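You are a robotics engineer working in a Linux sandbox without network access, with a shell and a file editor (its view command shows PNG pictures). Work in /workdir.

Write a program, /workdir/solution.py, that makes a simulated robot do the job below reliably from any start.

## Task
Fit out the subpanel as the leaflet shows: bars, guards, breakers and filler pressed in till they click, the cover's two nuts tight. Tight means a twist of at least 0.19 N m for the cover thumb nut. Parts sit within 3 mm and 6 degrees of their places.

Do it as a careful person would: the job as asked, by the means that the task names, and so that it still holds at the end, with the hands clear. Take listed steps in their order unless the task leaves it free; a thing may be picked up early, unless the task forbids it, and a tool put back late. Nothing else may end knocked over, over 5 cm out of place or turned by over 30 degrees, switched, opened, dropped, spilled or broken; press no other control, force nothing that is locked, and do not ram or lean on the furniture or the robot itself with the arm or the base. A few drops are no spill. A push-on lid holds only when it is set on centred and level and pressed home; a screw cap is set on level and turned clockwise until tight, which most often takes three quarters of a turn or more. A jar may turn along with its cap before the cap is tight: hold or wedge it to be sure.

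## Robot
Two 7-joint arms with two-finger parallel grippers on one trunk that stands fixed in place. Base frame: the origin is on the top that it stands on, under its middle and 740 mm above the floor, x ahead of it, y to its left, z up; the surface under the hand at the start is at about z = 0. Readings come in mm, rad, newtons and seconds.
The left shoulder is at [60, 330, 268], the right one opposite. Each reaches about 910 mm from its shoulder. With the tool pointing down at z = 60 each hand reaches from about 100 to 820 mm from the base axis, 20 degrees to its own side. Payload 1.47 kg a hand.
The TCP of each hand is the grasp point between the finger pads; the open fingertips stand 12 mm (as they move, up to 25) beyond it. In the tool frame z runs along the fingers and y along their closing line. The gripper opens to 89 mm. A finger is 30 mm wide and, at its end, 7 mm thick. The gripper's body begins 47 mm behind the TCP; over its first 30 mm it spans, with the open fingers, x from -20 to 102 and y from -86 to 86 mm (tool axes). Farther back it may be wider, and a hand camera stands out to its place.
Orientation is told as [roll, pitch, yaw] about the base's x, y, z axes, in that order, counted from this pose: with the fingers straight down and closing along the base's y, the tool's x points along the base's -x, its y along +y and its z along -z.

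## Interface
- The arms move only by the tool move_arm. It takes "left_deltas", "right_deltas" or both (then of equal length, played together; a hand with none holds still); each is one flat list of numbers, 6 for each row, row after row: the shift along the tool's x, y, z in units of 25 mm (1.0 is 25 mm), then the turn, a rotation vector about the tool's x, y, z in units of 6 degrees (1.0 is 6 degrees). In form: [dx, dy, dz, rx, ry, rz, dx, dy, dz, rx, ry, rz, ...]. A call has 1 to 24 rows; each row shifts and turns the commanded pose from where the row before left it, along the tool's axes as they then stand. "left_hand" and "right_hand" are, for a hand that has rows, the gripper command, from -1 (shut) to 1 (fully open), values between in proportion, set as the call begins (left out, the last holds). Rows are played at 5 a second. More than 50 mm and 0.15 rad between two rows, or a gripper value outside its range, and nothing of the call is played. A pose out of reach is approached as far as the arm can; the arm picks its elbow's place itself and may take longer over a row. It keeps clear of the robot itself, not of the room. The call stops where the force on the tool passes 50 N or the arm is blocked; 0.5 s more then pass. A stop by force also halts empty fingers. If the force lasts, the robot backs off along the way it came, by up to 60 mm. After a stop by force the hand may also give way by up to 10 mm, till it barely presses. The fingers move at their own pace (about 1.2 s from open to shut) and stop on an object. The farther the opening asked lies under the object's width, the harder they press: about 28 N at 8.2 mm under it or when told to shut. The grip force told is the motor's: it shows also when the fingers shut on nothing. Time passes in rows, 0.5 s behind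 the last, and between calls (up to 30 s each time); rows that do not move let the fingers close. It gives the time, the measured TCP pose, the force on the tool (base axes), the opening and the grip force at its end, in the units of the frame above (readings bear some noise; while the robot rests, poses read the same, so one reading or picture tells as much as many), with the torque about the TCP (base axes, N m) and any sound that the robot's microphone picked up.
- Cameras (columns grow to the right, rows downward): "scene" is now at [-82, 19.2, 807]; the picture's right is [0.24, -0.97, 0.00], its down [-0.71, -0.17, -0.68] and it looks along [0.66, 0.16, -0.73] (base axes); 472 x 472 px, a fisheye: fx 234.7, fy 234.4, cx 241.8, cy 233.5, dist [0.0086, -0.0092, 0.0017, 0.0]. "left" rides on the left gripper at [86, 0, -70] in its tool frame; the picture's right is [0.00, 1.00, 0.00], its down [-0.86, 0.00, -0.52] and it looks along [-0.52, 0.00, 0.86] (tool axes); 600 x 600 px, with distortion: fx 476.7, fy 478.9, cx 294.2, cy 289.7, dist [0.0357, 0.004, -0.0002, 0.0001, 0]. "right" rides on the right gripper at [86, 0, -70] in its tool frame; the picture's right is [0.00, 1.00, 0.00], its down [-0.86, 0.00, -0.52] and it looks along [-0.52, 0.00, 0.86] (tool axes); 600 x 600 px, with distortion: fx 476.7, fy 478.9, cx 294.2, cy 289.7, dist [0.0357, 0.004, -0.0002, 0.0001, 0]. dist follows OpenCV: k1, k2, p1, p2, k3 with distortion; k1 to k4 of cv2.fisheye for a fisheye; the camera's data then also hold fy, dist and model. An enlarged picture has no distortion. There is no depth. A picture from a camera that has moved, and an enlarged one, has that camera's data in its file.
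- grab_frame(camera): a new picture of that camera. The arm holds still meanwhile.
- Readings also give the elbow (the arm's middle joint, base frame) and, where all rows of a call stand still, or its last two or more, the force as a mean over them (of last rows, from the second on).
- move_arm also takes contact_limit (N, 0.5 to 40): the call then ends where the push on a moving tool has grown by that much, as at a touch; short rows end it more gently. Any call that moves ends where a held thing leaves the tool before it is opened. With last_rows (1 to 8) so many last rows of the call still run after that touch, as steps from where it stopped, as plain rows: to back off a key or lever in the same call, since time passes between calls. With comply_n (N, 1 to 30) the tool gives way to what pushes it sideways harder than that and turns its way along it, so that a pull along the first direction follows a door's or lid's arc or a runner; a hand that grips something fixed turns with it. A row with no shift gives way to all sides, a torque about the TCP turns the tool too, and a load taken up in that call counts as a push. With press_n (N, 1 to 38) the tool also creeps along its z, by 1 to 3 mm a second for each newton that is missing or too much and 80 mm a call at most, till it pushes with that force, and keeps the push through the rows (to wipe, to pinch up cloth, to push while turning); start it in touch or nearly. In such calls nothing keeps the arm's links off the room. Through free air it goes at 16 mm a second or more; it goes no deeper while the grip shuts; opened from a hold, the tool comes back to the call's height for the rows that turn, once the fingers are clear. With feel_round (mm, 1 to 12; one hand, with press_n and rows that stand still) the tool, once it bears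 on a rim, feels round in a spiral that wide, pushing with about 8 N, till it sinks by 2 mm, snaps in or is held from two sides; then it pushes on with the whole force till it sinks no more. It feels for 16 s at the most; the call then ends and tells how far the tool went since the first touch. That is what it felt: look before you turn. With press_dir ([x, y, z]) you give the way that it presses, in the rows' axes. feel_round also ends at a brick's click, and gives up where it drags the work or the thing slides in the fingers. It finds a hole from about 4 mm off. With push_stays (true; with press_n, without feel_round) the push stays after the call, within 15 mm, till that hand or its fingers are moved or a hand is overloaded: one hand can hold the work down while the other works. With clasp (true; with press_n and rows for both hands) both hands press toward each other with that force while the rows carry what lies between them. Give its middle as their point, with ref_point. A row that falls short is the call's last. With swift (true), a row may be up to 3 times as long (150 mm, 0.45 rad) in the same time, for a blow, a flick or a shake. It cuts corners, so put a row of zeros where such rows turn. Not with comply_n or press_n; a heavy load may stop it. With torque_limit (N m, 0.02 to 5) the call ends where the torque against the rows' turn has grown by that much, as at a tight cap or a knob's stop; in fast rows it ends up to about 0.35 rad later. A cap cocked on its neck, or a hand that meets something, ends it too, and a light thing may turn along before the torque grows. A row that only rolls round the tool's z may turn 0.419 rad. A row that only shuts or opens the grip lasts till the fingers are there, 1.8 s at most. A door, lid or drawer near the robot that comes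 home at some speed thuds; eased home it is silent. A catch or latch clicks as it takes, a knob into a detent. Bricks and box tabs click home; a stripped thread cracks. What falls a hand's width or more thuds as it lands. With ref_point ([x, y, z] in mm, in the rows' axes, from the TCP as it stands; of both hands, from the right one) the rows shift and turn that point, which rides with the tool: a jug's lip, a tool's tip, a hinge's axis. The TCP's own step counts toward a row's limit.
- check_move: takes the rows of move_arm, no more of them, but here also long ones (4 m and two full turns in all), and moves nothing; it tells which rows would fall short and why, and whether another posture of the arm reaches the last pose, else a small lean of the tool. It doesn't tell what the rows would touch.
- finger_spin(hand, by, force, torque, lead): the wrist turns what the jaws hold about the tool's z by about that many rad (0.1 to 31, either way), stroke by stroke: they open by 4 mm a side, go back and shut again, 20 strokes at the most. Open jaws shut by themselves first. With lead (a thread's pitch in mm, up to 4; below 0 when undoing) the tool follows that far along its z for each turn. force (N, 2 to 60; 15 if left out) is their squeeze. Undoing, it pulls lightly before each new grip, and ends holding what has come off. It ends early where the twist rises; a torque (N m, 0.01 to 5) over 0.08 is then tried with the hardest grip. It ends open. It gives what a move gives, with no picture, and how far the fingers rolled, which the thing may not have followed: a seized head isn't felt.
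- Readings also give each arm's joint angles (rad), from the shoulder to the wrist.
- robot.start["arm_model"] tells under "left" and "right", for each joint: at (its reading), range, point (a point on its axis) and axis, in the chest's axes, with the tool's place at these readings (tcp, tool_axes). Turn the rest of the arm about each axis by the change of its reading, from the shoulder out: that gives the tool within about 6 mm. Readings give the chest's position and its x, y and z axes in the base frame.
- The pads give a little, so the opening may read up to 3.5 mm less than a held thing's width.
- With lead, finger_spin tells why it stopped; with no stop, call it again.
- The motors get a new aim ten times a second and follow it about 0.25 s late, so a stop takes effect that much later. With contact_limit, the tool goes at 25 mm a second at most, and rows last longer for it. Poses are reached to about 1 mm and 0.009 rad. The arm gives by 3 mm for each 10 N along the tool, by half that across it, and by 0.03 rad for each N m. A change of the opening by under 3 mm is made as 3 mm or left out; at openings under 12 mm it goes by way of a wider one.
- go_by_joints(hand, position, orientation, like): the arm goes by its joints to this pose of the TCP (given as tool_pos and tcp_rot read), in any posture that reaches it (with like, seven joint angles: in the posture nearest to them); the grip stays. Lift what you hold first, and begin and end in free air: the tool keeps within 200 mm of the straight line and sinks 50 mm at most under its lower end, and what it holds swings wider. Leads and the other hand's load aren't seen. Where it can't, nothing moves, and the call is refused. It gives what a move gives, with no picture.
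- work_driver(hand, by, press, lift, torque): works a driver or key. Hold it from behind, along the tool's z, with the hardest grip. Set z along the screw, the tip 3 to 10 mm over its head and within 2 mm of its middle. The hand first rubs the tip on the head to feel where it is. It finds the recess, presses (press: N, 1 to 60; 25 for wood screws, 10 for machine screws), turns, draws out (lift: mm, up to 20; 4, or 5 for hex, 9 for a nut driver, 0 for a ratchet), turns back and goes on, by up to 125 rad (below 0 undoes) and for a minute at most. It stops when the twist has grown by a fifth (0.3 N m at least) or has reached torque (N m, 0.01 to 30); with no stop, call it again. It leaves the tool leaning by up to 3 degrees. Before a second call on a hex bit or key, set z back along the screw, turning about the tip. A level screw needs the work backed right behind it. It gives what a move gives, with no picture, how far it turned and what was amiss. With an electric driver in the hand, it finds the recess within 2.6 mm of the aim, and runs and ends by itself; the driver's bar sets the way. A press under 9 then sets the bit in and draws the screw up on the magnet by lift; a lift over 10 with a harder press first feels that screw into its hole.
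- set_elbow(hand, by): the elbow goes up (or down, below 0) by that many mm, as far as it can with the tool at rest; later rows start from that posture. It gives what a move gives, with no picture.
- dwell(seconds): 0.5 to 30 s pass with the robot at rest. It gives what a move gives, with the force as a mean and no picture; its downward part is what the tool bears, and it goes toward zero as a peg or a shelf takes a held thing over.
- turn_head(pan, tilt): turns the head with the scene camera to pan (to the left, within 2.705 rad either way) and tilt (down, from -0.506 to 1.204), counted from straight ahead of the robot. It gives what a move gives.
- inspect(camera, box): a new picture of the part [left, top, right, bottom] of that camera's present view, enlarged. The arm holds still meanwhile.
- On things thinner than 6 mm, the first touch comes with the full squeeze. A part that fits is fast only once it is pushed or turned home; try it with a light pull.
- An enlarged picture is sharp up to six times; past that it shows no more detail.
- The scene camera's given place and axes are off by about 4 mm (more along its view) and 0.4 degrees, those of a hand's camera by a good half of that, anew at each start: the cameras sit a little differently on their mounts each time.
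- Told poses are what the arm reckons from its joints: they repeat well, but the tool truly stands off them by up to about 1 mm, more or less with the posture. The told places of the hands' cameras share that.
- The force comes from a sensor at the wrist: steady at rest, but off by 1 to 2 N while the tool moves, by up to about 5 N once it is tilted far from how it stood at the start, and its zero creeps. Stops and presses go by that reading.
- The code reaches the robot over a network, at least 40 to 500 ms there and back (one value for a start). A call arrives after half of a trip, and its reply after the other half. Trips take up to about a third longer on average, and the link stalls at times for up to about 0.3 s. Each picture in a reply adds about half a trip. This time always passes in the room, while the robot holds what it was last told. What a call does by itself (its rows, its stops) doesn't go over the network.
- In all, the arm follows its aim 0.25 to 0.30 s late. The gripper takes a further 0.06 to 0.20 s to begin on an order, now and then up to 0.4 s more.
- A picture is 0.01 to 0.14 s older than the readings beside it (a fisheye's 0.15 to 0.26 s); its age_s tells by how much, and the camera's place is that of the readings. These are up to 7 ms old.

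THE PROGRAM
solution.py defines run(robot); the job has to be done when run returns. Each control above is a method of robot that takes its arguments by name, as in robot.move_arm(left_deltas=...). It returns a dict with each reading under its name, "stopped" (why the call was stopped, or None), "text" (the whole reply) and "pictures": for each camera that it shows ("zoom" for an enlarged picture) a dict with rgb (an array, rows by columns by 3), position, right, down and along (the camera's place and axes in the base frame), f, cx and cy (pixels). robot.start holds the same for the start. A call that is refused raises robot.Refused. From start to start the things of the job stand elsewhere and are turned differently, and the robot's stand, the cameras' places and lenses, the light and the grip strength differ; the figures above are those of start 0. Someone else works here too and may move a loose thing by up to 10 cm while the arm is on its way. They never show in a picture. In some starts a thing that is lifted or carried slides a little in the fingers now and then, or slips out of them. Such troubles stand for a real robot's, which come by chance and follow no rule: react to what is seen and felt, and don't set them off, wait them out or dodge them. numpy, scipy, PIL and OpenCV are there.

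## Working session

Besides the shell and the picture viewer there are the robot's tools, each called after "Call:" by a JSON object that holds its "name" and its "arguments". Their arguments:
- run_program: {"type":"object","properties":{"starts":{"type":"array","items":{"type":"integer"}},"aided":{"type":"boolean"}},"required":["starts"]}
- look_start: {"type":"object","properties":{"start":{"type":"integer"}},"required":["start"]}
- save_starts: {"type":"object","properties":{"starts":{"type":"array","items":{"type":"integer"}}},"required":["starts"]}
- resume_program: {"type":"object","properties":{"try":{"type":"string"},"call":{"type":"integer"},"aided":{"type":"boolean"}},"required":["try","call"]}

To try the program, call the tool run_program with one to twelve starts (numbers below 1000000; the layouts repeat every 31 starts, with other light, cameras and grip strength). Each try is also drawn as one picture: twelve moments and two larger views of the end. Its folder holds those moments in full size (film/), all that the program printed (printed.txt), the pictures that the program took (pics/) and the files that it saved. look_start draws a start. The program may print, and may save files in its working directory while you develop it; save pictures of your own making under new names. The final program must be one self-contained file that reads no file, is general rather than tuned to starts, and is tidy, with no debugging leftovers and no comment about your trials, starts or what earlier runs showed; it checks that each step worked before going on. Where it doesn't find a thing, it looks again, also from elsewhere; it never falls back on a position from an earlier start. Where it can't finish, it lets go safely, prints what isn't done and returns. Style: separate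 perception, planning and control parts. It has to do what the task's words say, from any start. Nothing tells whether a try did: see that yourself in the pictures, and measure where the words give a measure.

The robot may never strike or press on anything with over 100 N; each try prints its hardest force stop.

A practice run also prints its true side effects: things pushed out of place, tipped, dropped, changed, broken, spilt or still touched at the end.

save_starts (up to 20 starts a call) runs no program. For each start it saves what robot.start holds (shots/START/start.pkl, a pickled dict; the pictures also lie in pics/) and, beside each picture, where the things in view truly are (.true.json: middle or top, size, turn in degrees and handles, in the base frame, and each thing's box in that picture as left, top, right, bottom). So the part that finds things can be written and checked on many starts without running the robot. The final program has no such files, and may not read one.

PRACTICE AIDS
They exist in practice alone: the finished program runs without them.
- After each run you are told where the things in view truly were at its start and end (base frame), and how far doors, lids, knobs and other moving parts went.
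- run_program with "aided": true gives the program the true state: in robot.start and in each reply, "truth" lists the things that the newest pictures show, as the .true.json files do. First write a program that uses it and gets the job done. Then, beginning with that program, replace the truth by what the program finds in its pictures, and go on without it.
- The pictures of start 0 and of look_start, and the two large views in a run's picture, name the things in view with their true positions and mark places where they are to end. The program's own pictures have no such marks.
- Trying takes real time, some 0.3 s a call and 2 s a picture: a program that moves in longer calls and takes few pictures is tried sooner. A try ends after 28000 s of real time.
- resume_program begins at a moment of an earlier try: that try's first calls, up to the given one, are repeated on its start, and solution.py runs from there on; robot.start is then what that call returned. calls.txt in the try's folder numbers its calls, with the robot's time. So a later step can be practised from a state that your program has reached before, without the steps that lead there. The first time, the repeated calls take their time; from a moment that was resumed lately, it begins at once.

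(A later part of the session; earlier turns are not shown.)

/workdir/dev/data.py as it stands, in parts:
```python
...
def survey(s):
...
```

View /tmp/m.png

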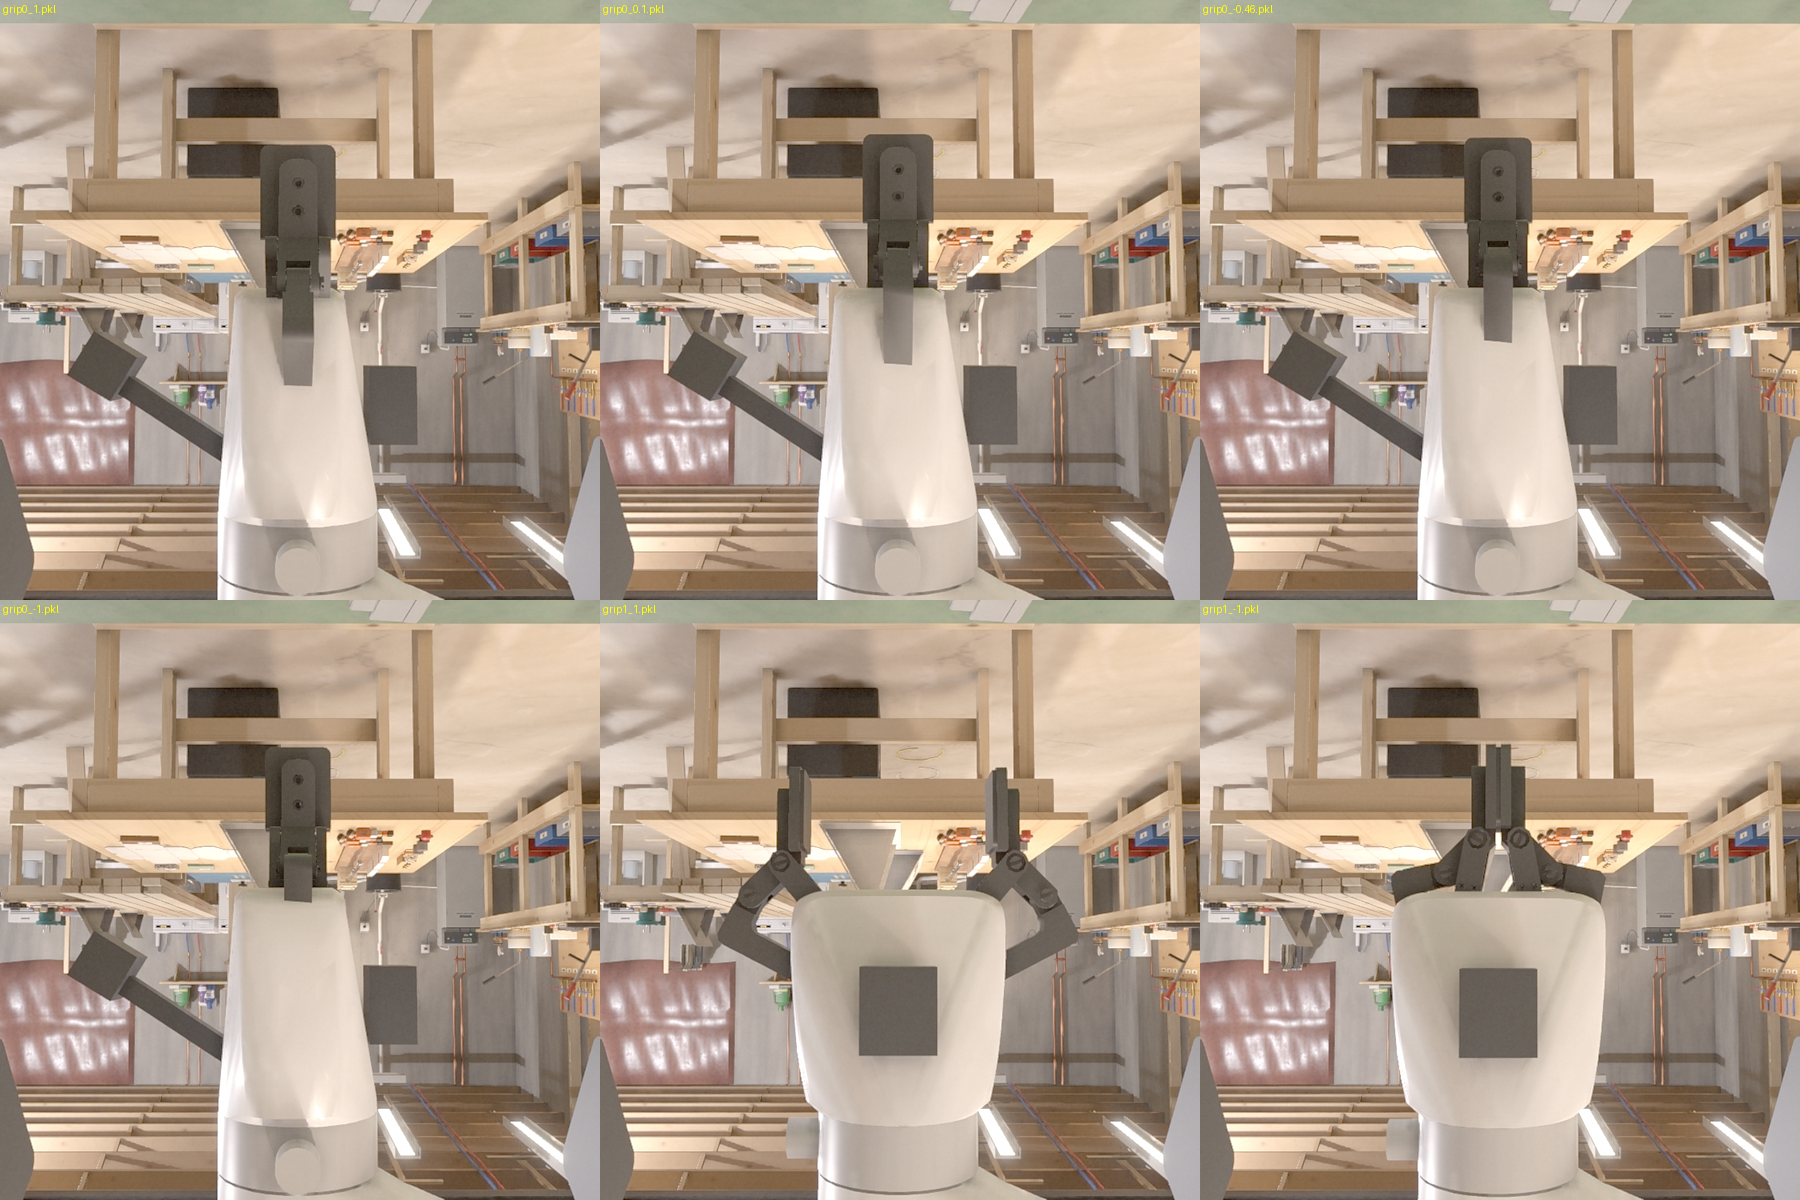

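```bash
cd /workdir; ls; ls dev runs | head -80; cat dev/base.py; cat dev/kin.py
```

```text
data
dev
pics
runs
shots
solution.py
start0
dev:
base.py
data.py
dev_list.py
dev_list2.py
kin.py
mont.py
sweep.py
tri.py

runs:
002_start1
004_start3
005_start3
006_start3
007_start5
008_start0
008_start1
008_start10
008_start11
008_start2
008_start3
008_start4
008_start5
008_start6
008_start7
008_start8
008_start9
009_start12
009_start13
009_start14
009_start15
009_start16
009_start17
009_start18
009_start19
009_start20
009_start21
010_start22
010_start23
010_start24
010_start25
010_start26
010_start27
010_start28
010_start29
010_start30
011_start3
import numpy as np, math, pickle
from scipy.spatial.transform import Rotation as Rot
R0=np.diag([-1.,1.,-1.])
def rpy2R(r): return Rot.from_euler('xyz',r).as_matrix()@R0
def R2rpy(R): return Rot.from_matrix(R@R0).as_euler('xyz')
class B:
    def __init__(s,robot):
        s.r=robot; s.last=robot.start
        s.p={h:np.array(robot.start[h+'_tool_pos'],float) for h in('left','right')}
        s.R={h:rpy2R(robot.start[h+'_tcp_rot']) for h in('left','right')}
    def upd(s,rep):
        s.last=rep
        for h in('left','right'):
            if h+'_tool_pos' in rep:
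                s.p[h]=np.array(rep[h+'_tool_pos'],float); s.R[h]=rpy2R(rep[h+'_tcp_rot'])
        return rep
    def rows(s,h,p,R,step=40,ang=0.13):
        p0,Ra=s.p[h],s.R[h]
        rv=Rot.from_matrix(Ra.T@R).as_rotvec()
        n=max(1,int(math.ceil(max(np.linalg.norm(p-p0)/step,np.linalg.norm(rv)/ang))))
        out=[];Rc=Ra.copy()
        for i in range(n):
            out.append(list(Rc.T@(p-p0)/n/25)+list(rv/n/math.radians(6)))
            Rc=Rc@Rot.from_rotvec(rv/n).as_matrix()
        return out
    def go(s,h,p,R=None,hand=None,step=40,**kw):
        p=np.array(p,float); R=s.R[h] if R is None else R
        rows=s.rows(h,p,R,step)
        for i in range(0,len(rows),24):
            a={h+'_deltas':[float(v) for r in rows[i:i+24] for v in r]}
            if hand is not None: a[h+'_hand']=hand
            rep=s.upd(s.r.move_arm(**a,**kw))
            if rep['stopped']: print('STOP',rep['stopped']); break
        return rep
def save(name,rep):
    for k,p in rep['pictures'].items():
        pickle.dump((p,rep.get('truth'),{k:v for k,v in rep.items() if k not in('pictures','truth')}),open(f'{name}.pkl','wb'))
def proj(c,P):
    d=np.array(P,float)-c['position']
    z=d@c['along']; return np.array([c['cx']+c['f']*(d@c['right'])/z,c['cy']+c['f']*(d@c['down'])/z])
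def view(b,h,look,dist,yaw,tilt):
    # camera axis tilted by tilt from the vertical toward heading yaw
    R=Rot.from_euler('z',yaw).as_matrix()@Rot.from_euler('y',-(tilt-0.5434)).as_matrix()@R0
    al=R@np.array([-0.517,0,0.856]); cam=np.array(look,float)-al*dist
    return b.go(h,cam-R@np.array([86,0,-70]),R)
def zoom(b,h,name,half=300,c=(294,290)):
    box=[max(0,c[0]-half),max(0,c[1]-half),min(600,c[0]+half),min(600,c[1]+half)]
    rep=b.r.inspect(camera=h,box=box); 
    save(name,dict(rep,last=b.last['text'])); return rep
import numpy as np, math
from scipy.spatial.transform import Rotation as Rot
R0=np.diag([-1.,1.,-1.])
def skew(a): return np.array([[0,-a[2],a[1]],[a[2],0,-a[0]],[-a[1],a[0],0.]])
class Kin:
    def __init__(s,start,h):
        m=start['arm_model'][h]
        s.at=np.array(m['at']); s.lo,s.hi=np.array(m['range']).T
        c=np.array(start['chest position'])
        s.pt=np.array(m['point'])+c; s.ax=np.array(m['axis']); s.ax/=np.linalg.norm(s.ax,axis=1)[:,None]
        s.tcp=np.array(m['tcp'])+c; s.R=Rot.from_matrix(np.array(m['tool_axes']).T).as_matrix()
        s.K=np.array([skew(a) for a in s.ax]); s.K2=s.K@s.K
    def fk(s,q):
        q=np.atleast_2d(q); n=len(q); d=q-s.at
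        R=np.tile(np.eye(3),(n,1,1)); t=np.zeros((n,3)); P=[];A=[]
        for j in range(7):
            P.append(R@s.pt[j]+t); A.append(R@s.ax[j])
            Rj=np.eye(3)+np.sin(d[:,j,None,None])*s.K[j]+(1-np.cos(d[:,j,None,None]))*s.K2[j]
            R=R@Rj; t=P[-1]-R@s.pt[j]
        return R@s.tcp+t,R@s.R,np.stack(P,1),np.stack(A,1)
    def ik(s,p,R,q0,iters=60,rest=None):
        p=np.atleast_2d(p); R=np.asarray(R).reshape(-1,3,3); q=np.array(np.broadcast_to(q0,(len(p),7)),float)
        for it in range(iters):
            t,Rt,P,A=s.fk(q)
            e=np.concatenate([(p-t)/300,Rot.from_matrix(R@Rt.transpose(0,2,1)).as_rotvec()],1)
            J=np.concatenate([np.cross(A,t[:,None]-P)/300,A],2).transpose(0,2,1)
            Jp=J.transpose(0,2,1)@np.linalg.inv(J@J.transpose(0,2,1)+1e-3*np.eye(6))
            g=np.zeros_like(q); 
            if it<iters-10: g[:,2]=-0.5*q[:,2]
            dq=(Jp@e[...,None])[...,0]+g-(Jp@(J@g[...,None]))[...,0]
            dq*=np.minimum(1,0.35/np.maximum(1e-9,np.abs(dq).max(1)))[:,None]
            q=np.clip(q+dq,s.lo+0.02,s.hi-0.02)
        t,Rt,P,A=s.fk(q)
        return q,np.linalg.norm(p-t,axis=1)+300*Rot.from_matrix(R@Rt.transpose(0,2,1)).magnitude()
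    def seed(s,p,R):
        sg=s.ax[0,2]; d=p-s.pt[0]; az=math.atan2(d[1],d[0])
        yaw=math.atan2(R[1,0]+R[0,1],R[0,0]-R[1,1])
        tw=(yaw-az+np.pi)%(2*np.pi)-np.pi
        return np.array([sg*az,0.2,0,1.9,0,1.05,-sg*tw])
def toolR(yaw,lean=0,leandir=0):
    # yaw: heading of tool x (camera side); lean: fingers tip toward heading leandir
    return Rot.from_rotvec(lean*np.array([math.sin(leandir),-math.cos(leandir),0])).as_matrix()@Rot.from_euler('z',yaw).as_matrix()@np.diag([1.,-1,-1])
```

View /workdir/start0/pics/000_scene.png

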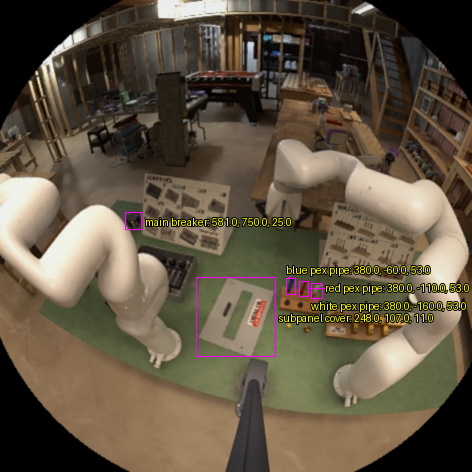

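```bash
cd /workdir; cat dev/mont.py; cat dev/data.py; cat dev/tri.py; cat dev/sweep.py; cat solution.py | tail -60; ls runs/011_start3 | head -100; cat runs/011_start3/printed.txt | head -40
```

```text
import sys,pickle,numpy as np
from PIL import Image, ImageDraw
def load(n):
    if n.endswith('.png'): return np.array(Image.open(n).convert('RGB'))
    d=pickle.load(open(n,'rb')); 
    return (d[0] if isinstance(d,tuple) else d)['rgb']
def mont(names,out='/tmp/m.png',cols=3,gamma=0.7,size=600,grid=False):
    rows=(len(names)+cols-1)//cols
    W=Image.new('RGB',(size*min(cols,len(names)),size*rows))
    for i,n in enumerate(names):
        a=load(n) if isinstance(n,str) else n
        a=(255*(a/255.)**gamma).astype('uint8')
        im=Image.fromarray(a)
        if im.size!=(size,size): im=im.resize((size,size),Image.LANCZOS)
        if isinstance(n,str): ImageDraw.Draw(im).text((3,3),n.split('/')[-1],fill=(255,255,0))
        W.paste(im,(size*(i%cols),size*(i//cols)))
    W.save(out)
if __name__=='__main__':
    import argparse
    ap=argparse.ArgumentParser(); ap.add_argument('f',nargs='+'); ap.add_argument('-o',default='/tmp/m.png'); ap.add_argument('-c',type=int,default=3); ap.add_argument('-g',type=float,default=0.7); ap.add_argument('-s',type=int,default=600)
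    a=ap.parse_args(); mont(a.f,a.o,a.c,a.g,a.s)
import pickle,io,numpy as np
from PIL import Image
def unpack(p):
    p=dict(p); p['rgb']=np.array(Image.open(io.BytesIO(p.pop('png')))); return p
def survey(s):
    d=pickle.load(open(f'/workdir/data/survey{s}.pkl','rb'))
    tr={}
    for r in d['out']:
        r['pic']=unpack(r['pic'])
        t=r['truth']; t=t['things'] if isinstance(t,dict) else t
        for o in t or []: tr[(o['name'],tuple(o['centre']))]=o
    d['truth']=list(tr.values()); d['by']={r['tag']:r for r in d['out']}
    return d
import pickle,numpy as np,cv2
np.set_printoptions(precision=2,suppress=True)
D='/workdir/runs/006_start3/'
def pic(n): return pickle.load(open(D+n+'.pkl','rb'))[0]
def ray(c,uv):
    d=c['along']+(uv[0]-c['cx'])/c['f']*c['right']+(uv[1]-c['cy'])/c['f']*c['down']; return c['position'],d/np.linalg.norm(d)
def tri(*obs):
    A=np.zeros((3,3));b=np.zeros(3)
    for n,uv in obs:
        o,d=ray(pic(n),uv); M=np.eye(3)-np.outer(d,d); A+=M;b+=M@o
    return np.linalg.solve(A,b)
def onz(n,uv,z):
    o,d=ray(pic(n),uv); return o+d*(z-o[2])/d[2]
import sys; sys.path.insert(0,'/workdir/dev')
from tri import *
from scipy.spatial.transform import Rotation as Rot
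from scipy.optimize import least_squares
import re
def gray(c):
    g=cv2.GaussianBlur(np.sqrt(c['rgb'].astype(np.float32)/255),(0,0),0.8); return g
names=[f'box{k}_{i}' for k in range(5) for i in range(4)]
C={n:pic(n) for n in names}
for c in C.values(): c['g']=gray(c)
def cam(c,cal):
    Rc=np.stack([c['right'],c['down'],c['along']],1); Rc=Rot.from_matrix(Rc).as_matrix()
    return c['position']+Rc@cal[:3],Rc@Rot.from_rotvec(cal[3:6]/300).as_matrix()
def proj(c,cal,pose,P):
    R=Rot.from_euler('z',pose[2]/100).as_matrix(); W=P@R.T+[pose[0],pose[1],0]
    o,Rc=cam(c,cal); d=(W-o)@Rc; return d[...,:2]/d[...,2:]*c['f']+[c['cx'],c['cy']]
def samp(g,uv):
    sh=uv.shape[:-1]; u=uv.reshape(-1,2).astype(np.float32); n=len(u); pad=(-n)%1000
    u=np.concatenate([u,np.zeros((pad,2),np.float32)]).reshape(-1,1000,2)
    return cv2.remap(g,u,None,cv2.INTER_LINEAR,borderMode=cv2.BORDER_CONSTANT,borderValue=(np.nan,)*3).reshape(-1,3)[:n].reshape(*sh,3)
def rim(x):
    H=x[9]; a,b,t=135,95,x[10]; P=[];T=[]
    for A,Bv in((a,b),(a-t,b-t)):
        for s in(-1,1):
            for u in np.linspace(-120,120,17): P.append([u,s*Bv,H]);T.append([1,0,0])
            for u in np.linspace(-80,80,11): P.append([s*A,u,H]);T.append([0,1,0])
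    return np.array(P,float),np.array(T,float)
def calib():
    x=np.array([0,0,0,0,0,0,329.3,-41.8,-157.08,65,3.])
    for K in(14,8,5,3,2,2):
        obs=[]
        for n,c in C.items():
            P,T=rim(x); uv=proj(c,x[:6],x[6:9],P); t=proj(c,x[:6],x[6:9],P+T)-uv; t/=np.linalg.norm(t,axis=1)[:,None]; nr=t[:,::-1]*[1,-1]
            # bright stripe between outer and inner edge
            m=len(P)//2; mid=(uv[:m]+uv[m:])/2; w=((uv[:m]-uv[m:])*nr[:m]).sum(1)/2
            offs=np.arange(-K,K+.01,.25); al=np.arange(-6,7,2)
            def prof(sh): return samp(c['g'],mid[:,None,None]+(offs[None,:,None,None]+sh[:,None,None,None])*nr[:m,None,None]+al[None,None,:,None]*t[:m,None,None]).mean(2)
            e=np.linalg.norm(prof(w+.7)-prof(w-.7),axis=2)*np.linalg.norm(prof(-w+.7)-prof(-w-.7),axis=2)
            ok=np.isfinite(e).all(1); e=np.nan_to_num(e); j=e.argmax(1); ok&=e.max(1)>3e-4
            obs.append((c,np.where(ok)[0],nr[:m][ok],mid[ok]+offs[j][ok,None]*nr[:m][ok]))
        def res(x):
            P,T=rim(x); m=len(P)//2; M=(P[:m]+P[m:])/2
            return np.concatenate([((proj(c,x[:6],x[6:9],M[i])-q)*nr).sum(1) for c,i,nr,q in obs]+[x[:6]*0.3,[(x[10]-3)*100]])
        r=least_squares(res,x,loss='cauchy',f_scale=1.0); x=r.x
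    print(x,np.median(np.abs(r.fun)))
    return x
def section(x,axis,rng,span,zr=(0,88),step=0.2,views=names):
    us=np.arange(*rng,step); zs=np.arange(*zr,step); al=np.linspace(*span,10)
    P=np.zeros((len(zs),len(us),len(al),3)); P[...,axis]=us[None,:,None]; P[...,1-axis]=al; P[...,2]=zs[:,None,None]
    per={}
    for n in views:
        c=C[n]; uv=proj(c,x[:6],x[6:9],P); t=uv[:,:,-1]-uv[:,:,0]; t/=np.linalg.norm(t,axis=-1,keepdims=True); nr=(t[...,::-1]*[1,-1])[:,:,None]
        e=np.linalg.norm(np.nanmean(samp(c['g'],uv+.7*nr)-samp(c['g'],uv-.7*nr),axis=2),axis=-1)
        per.setdefault(n[:4],[]).append(e)
    E=np.nanmean([np.nanmean(np.minimum(v,0.03),0) for v in map(np.array,per.values())],0)
    im=np.clip(np.nan_to_num(E)/0.03,0,1)**2*255
    im=cv2.resize(im[::-1].astype('uint8'),None,fx=2,fy=2); im=cv2.cvtColor(im,cv2.COLOR_GRAY2BGR); s=2/step
    for u in range(int(np.ceil(rng[0]/10)*10),int(rng[1]),10):
        p=int((u-rng[0])*s+1); cv2.line(im,(p,0),(p,im.shape[0]),(0,70,0)); cv2.putText(im,str(u),(p,10),0,0.4,(0,255,255))
    for z in range(int(np.ceil(zr[0]/10)*10),int(zr[1]),10):
        p=int((zr[1]-z)*s-1); cv2.line(im,(0,p),(im.shape[1],p),(0,70,0)); cv2.putText(im,str(z),(0,p),0,0.4,(0,255,255))
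    return im
if __name__=='__main__':
    import warnings; warnings.simplefilter('ignore')
    x=calib(); np.save('/workdir/data/cal006.npy',x)
    a=section(x,0,(-10,140),(-25,5),(0,40)); b=section(x,1,(-100,50),(25,33),(0,72))
    cv2.imwrite('/tmp/m.png',np.vstack([a,b]))
            R=R@Rj; t=P[-1]-R@s.pt[j]
        return R@s.tcp+t,R@s.R,np.stack(P,1),np.stack(A,1)
    def ik(s,p,R,q0,iters=60,rest=None):
        p=np.atleast_2d(p); R=np.asarray(R).reshape(-1,3,3); q=np.array(np.broadcast_to(q0,(len(p),7)),float)
        for it in range(iters):
            t,Rt,P,A=s.fk(q)
            e=np.concatenate([(p-t)/300,Rot.from_matrix(R@Rt.transpose(0,2,1)).as_rotvec()],1)
            J=np.concatenate([np.cross(A,t[:,None]-P)/300,A],2).transpose(0,2,1)
            Jp=J.transpose(0,2,1)@np.linalg.inv(J@J.transpose(0,2,1)+1e-3*np.eye(6))
            g=np.zeros_like(q); 
            if it<iters-10: g[:,2]=-0.5*q[:,2]
            dq=(Jp@e[...,None])[...,0]+g-(Jp@(J@g[...,None]))[...,0]
            dq*=np.minimum(1,0.35/np.maximum(1e-9,np.abs(dq).max(1)))[:,None]
            q=np.clip(q+dq,s.lo+0.02,s.hi-0.02)
        t,Rt,P,A=s.fk(q)
        return q,np.linalg.norm(p-t,axis=1)+300*Rot.from_matrix(R@Rt.transpose(0,2,1)).magnitude()
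    def seed(s,p,R):
        sg=s.ax[0,2]; d=p-s.pt[0]; az=math.atan2(d[1],d[0])
        yaw=math.atan2(R[1,0]+R[0,1],R[0,0]-R[1,1])
        tw=(yaw-az+np.pi)%(2*np.pi)-np.pi
        return np.array([sg*az,0.2,0,1.9,0,1.05,-sg*tw])
def toolR(yaw,lean=0,leandir=0):
    # yaw: heading of tool x (camera side); lean: fingers tip toward heading leandir
    return Rot.from_rotvec(lean*np.array([math.sin(leandir),-math.cos(leandir),0])).as_matrix()@Rot.from_euler('z',yaw).as_matrix()@np.diag([1.,-1,-1])
def run(robot):
    np.set_printoptions(precision=3,suppress=True)
    b=B(robot); K={h:Kin(robot.start,h) for h in('left','right')}
    def jump(h,p,R):
        p=np.array(p,float); q,e=K[h].ik(p,R,K[h].seed(p,R))
        try:
            return b.upd(robot.go_by_joints(hand=h,position=list(p),orientation=list(R2rpy(R)),like=list(q[0])))
        except robot.Refused as ex: print('refused',p,q,e,ex)
    def see(h,look,dist,head,tilt):
        R=toolR(head+np.pi,tilt-0.5434,head); al=R@np.array([-0.517,0,0.856]); cam=np.array(look,float)-al*dist
        return jump(h,cam-R@np.array([86,0,-70]),R)
    jump('right',[300,-330,330],toolR(0))
    jump('left',[350,330,330],toolR(0))
    L=lambda x,y,z:np.array([329+y,-40.5-x,z])
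    for k,(head,tilt) in enumerate(((1.57,0),(1.57,0.5),(-1.57,0.5),(0.3,0.5),(3.14,0.45))):
        see('right',L(0,0,40),260,head,tilt)
        rep=robot.grab_frame(camera='right'); c=rep['pictures']['right']; zoom(b,'right',f'd{k}_all',290)
        for nm,P in dict(lug=L(75,66,50),lug2=L(30,66,50),stud=L(116,57,72),stud2=L(-116,-70,72),g0=L(72,-66,38),g1=L(0,-66,38),n0=L(-5,66,38),n1=L(-105,66,38),b0=L(95,25,24),b1=L(-95,-30,24),b2=L(0,25,24)).items():
            uv=proj(c,P)
            if min(uv)>55 and max(uv)<545: zoom(b,'right',f'd{k}_{nm}',50,tuple(int(v) for v in uv))
    jump('right',[300,-330,330],toolR(0))
    for k,yaw in enumerate((0,1.57)):
        jump('left',[380,200,230],toolR(yaw))
        see('right',[380,200,280],350,1.57,1.5)
        for w in ((1,0.1,-0.46,-1) if k==0 else (1,0.1,-0.46,-1)):
            b.go('left',b.p['left'],hand=w); b.go('left',b.p['left'],hand=w)
            print(k,w,b.last['left_width'],b.last['left_tool_pos'])
            zoom(b,'right',f'grip{k}_{w}',200)
            zoom(b,'left',f'own{k}_{w}',290)
    jump('right',[300,-330,330],toolR(0))
    jump('left',[400,520,60],toolR(0))
    for w in(1,0.7,0.4,0.1,-0.2,-0.46,-0.7,-1):
        b.go('left',[400,520,35],hand=w); b.go('left',[400,520,35],hand=w)
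        rep=b.go('left',[400,520,5],step=3,contact_limit=3)
        print(w,rep['left_width'],rep['left_tool_pos'],rep['left_ft_force'],rep['stopped'])
    print(rep['text'])
calls.txt
d0_all.pkl
d0_b0.pkl
d0_b1.pkl
d0_b2.pkl
d0_g0.pkl
d0_g1.pkl
d0_lug.pkl
d0_lug2.pkl
d0_n0.pkl
d0_n1.pkl
d0_stud2.pkl
d1_all.pkl
d1_b0.pkl
d1_b1.pkl
d1_b2.pkl
d1_g0.pkl
d1_g1.pkl
d1_lug.pkl
d1_lug2.pkl
d1_n0.pkl
d1_n1.pkl
d1_stud.pkl
d1_stud2.pkl
d2_all.pkl
d2_b0.pkl
d2_b1.pkl
d2_b2.pkl
d2_g0.pkl
d2_g1.pkl
d2_lug.pkl
d2_lug2.pkl
d2_n0.pkl
d2_n1.pkl
d2_stud.pkl
d3_all.pkl
d3_b0.pkl
d3_b1.pkl
d3_b2.pkl
d3_g0.pkl
d3_g1.pkl
d3_lug.pkl
d3_lug2.pkl
d3_n0.pkl
d3_n1.pkl
d4_all.pkl
d4_b0.pkl
d4_b1.pkl
d4_b2.pkl
d4_g0.pkl
d4_g1.pkl
d4_lug.pkl
d4_lug2.pkl
d4_n0.pkl
d4_n1.pkl
d4_stud2.pkl
film
film.png
grip0_-0.46.pkl
grip0_-1.pkl
grip0_0.1.pkl
grip0_1.pkl
grip1_-0.46.pkl
grip1_-1.pkl
grip1_0.1.pkl
grip1_1.pkl
own0_-0.46.pkl
own0_-1.pkl
own0_0.1.pkl
own0_1.pkl
own1_-0.46.pkl
own1_-1.pkl
own1_0.1.pkl
own1_1.pkl
pics
printed.txt
solution.py
0 1 88.8 [379.8, 200.1, 229.9]
0 0.1 48.8 [379.8, 200.1, 229.9]
0 -0.46 23.9 [379.8, 200.1, 229.8]
0 -1 0.0 [379.8, 200.1, 229.8]
1 1 88.8 [379.7, 200.0, 229.4]
1 0.1 48.8 [379.7, 200.0, 230.4]
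1 -0.46 23.9 [379.7, 200.0, 230.3]
1 -1 0.0 [379.7, 200.0, 230.3]
STOP stopped in row 10 (left hand): the force on the tool changed by as much as was asked; the commanded pose now lies on the row's line, as far along as the tool got
1 88.8 [399.9, 520.2, 12.5] [0.2, 0.2, 0.5] stopped in row 10 (left hand): the force on the tool changed by as much as was asked; the commanded pose now lies on the row's line, as far along as the tool got
STOP stopped in row 8 (left hand): the force on the tool changed by as much as was asked; the commanded pose now lies on the row's line, as far along as the tool got
0.7 75.9 [399.6, 520.2, 17.4] [-0.3, 0.2, 1.0] stopped in row 8 (left hand): the force on the tool changed by as much as was asked; the commanded pose now lies on the row's line, as far along as the tool got
STOP stopped in row 7 (left hand): the force on the tool changed by as much as was asked; the commanded pose now lies on the row's line, as far along as the tool got
0.4 62.1 [400.2, 520.4, 20.8] [-0.1, 0.4, 0.8] stopped in row 7 (left hand): the force on the tool changed by as much as was asked; the commanded pose now lies on the row's line, as far along as the tool got
STOP stopped in row 6 (left hand): the force on the tool changed by as much as was asked; the commanded pose now lies on the row's line, as far along as the tool got
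0.1 49.2 [399.9, 520.3, 23.1] [0.2, 0.1, 0.6] stopped in row 6 (left hand): the force on the tool changed by as much as was asked; the commanded pose now lies on the row's line, as far along as the tool got
STOP stopped in row 6 (left hand): the force on the tool changed by as much as was asked; the commanded pose now lies on the row's line, as far along as the tool got
-0.2 36.1 [399.9, 520.0, 24.6] [-0.1, 0.1, 0.4] stopped in row 6 (left hand): the force on the tool changed by as much as was asked; the commanded pose now lies on the row's line, as far along as the tool got
STOP stopped in row 9 (left hand): the force on the tool changed by as much as was asked; the commanded pose now lies on the row's line, as far along as the tool got
-0.46 23.9 [399.7, 520.3, 17.3] [-0.1, 0.0, 0.9] stopped in row 9 (left hand): the force on the tool changed by as much as was asked; the commanded pose now lies on the row's line, as far along as the tool got
STOP stopped in row 8 (left hand): the force on the tool changed by as much as was asked; the commanded pose now lies on the row's line, as far along as the tool got
-0.7 13.1 [400.0, 519.6, 17.5] [0.0, -0.1, 1.2] stopped in row 8 (left hand): the force on the tool changed by as much as was asked; the commanded pose now lies on the row's line, as far along as the tool got
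-1 0.0 [400.3, 519.6, 5.1] [0.2, 0.2, 0.0] None
clock: 137.7
left_tool_pos: [400.3, 519.6, 5.1]
left_tcp_rot: [0.0, -0.002, -3.141]
left_ft_force: [0.2, 0.2, 0.0]
left_torque: [-0.03, 0.03, 0.0]
left_width: 0.0
left_grip_force: 22.0
left_joint angles: [-0.321, 0.227, -0.171, 2.541, 0.103, 0.38, -0.583]
left_elbow: [168.0, 375.1, 542.0]
right_tool_pos: [299.5, -330.1, 330.0]
right_tcp_rot: [-0.003, 0.002, -3.138]
right_ft_force: [0.3, 0.0, 0.1]
right_torque: [0.01, 0.05, 0.0]
right_width: 88.8
right_grip_force: 0.0
right_joint angles: [0.002, -0.829, -0.003, 2.416, 0.0, 1.553, -0.003]
right_elbow: [-119.9, -329.8, 505.0]
```

```bash
cd /workdir; python3 - <<'E'
import pickle,sys
sys.path.insert(0,'dev')
from data import survey
d=survey(3)
print(d.keys())
import json
t=d['truth']
print(type(t))
for k in (t if isinstance(t,list) else t.values()): print(k)
E
```

```text
dict_keys(['out', 'start', 'truth', 'by'])
<class 'list'>
{'name': 'subpanel cover', 'centre': [287.0, -370.0, 11.0], 'size': [274.0, 194.0, 22.0], 'yaw': -168.0, 'tilt': 0, 'foot_top_z': [0.0, 22.0]}
{'name': 'neutral bar', 'centre': [334.0, 186.0, 7.0], 'size': [100.0, 13.0, 16.0], 'yaw': -69.0, 'tilt': 90, 'foot_top_z': [0.0, 13.0]}
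{'name': 'ground bar', 'centre': [476.0, 26.0, 7.0], 'size': [72.0, 13.0, 16.0], 'yaw': -124.0, 'tilt': 90, 'foot_top_z': [0.0, 13.0]}
{'name': 'lug guard', 'centre': [183.0, 19.0, 10.0], 'size': [22.0, 22.0, 19.0], 'yaw': 153.0, 'tilt': 0, 'foot_top_z': [0.0, 19.0]}
{'name': 'lug guard', 'centre': [487.0, 386.0, 10.0], 'size': [22.0, 22.0, 19.0], 'yaw': 178.0, 'tilt': 0, 'foot_top_z': [0.0, 19.0]}
{'name': 'main breaker', 'centre': [466.0, 164.0, 25.0], 'size': [50.0, 72.0, 73.0], 'yaw': -29.0, 'tilt': 90, 'foot_top_z': [0.0, 50.0]}
{'name': 'blue-handled breaker', 'centre': [444.0, 282.0, 12.0], 'size': [24.0, 72.0, 73.0], 'yaw': -156.0, 'tilt': 90, 'foot_top_z': [0.0, 24.0]}
{'name': 'red-handled breaker', 'centre': [308.0, 407.0, 12.0], 'size': [24.0, 72.0, 73.0], 'yaw': 15.0, 'tilt': 90, 'foot_top_z': [0.0, 24.0]}
{'name': 'red-handled breaker', 'centre': [470.0, -89.0, 12.0], 'size': [24.0, 72.0, 73.0], 'yaw': 97.0, 'tilt': 90, 'foot_top_z': [0.0, 24.0]}
{'name': 'blue-handled breaker', 'centre': [39.0, 200.0, 12.0], 'size': [24.0, 72.0, 73.0], 'yaw': 161.0, 'tilt': 90, 'foot_top_z': [0.0, 24.0]}
{'name': 'ground fault breaker', 'centre': [627.0, 287.0, 12.0], 'size': [24.0, 72.0, 73.0], 'yaw': 167.0, 'tilt': 90, 'foot_top_z': [0.0, 24.0]}
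{'name': 'filler plate', 'centre': [144.0, 121.0, 9.0], 'size': [24.0, 52.0, 18.0], 'yaw': 64.0, 'tilt': 0, 'foot_top_z': [0.0, 18.0]}
{'name': 'blue pex pipe', 'centre': [380.0, -560.0, 53.0], 'size': [15.0, 15.0, 90.0], 'yaw': -90.0, 'tilt': 0, 'foot_top_z': [8.0, 98.0]}
{'name': 'red pex pipe', 'centre': [380.0, -610.0, 53.0], 'size': [15.0, 15.0, 90.0], 'yaw': -90.0, 'tilt': 0, 'foot_top_z': [8.0, 98.0]}
{'name': 'pipe stopper', 'centre': [320.0, -560.0, 26.0], 'size': [21.0, 21.0, 27.0], 'yaw': -90.0, 'tilt': 0, 'foot_top_z': [12.0, 39.0]}
{'name': 'cover thumb nut', 'centre': [192.0, 283.0, 7.0], 'size': [22.0, 22.0, 14.0], 'yaw': 35.0, 'tilt': 0, 'foot_top_z': [0.0, 14.0]}
{'name': 'cover thumb nut', 'centre': [250.0, 312.0, 7.0], 'size': [22.0, 22.0, 14.0], 'yaw': -10.0, 'tilt': 0, 'foot_top_z': [0.0, 14.0]}
```

```bash
cd /workdir/runs/011_start3; python3 ../../dev/mont.py d0_all.pkl d1_all.pkl d2_all.pkl d3_all.pkl -o /tmp/m.png -c 2 -g 0.7 -s 600; python3 ../../dev/mont.py d{0,1,2,3,4}_lug.pkl d1_stud.pkl d{0,1,2,3,4}_g0.pkl d1_stud2.pkl -o /tmp/m2.png -c 4 -g 0.7 -s 350;  python3 ../../dev/mont.py d{0,1,2,3,4}_b0.pkl d1_n0.pkl d{0,1,2,3,4}_b2.pkl d3_n0.pkl -o /tmp/m3.png -c 4 -g 0.55 -s 350
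```

```text
(no output)
```

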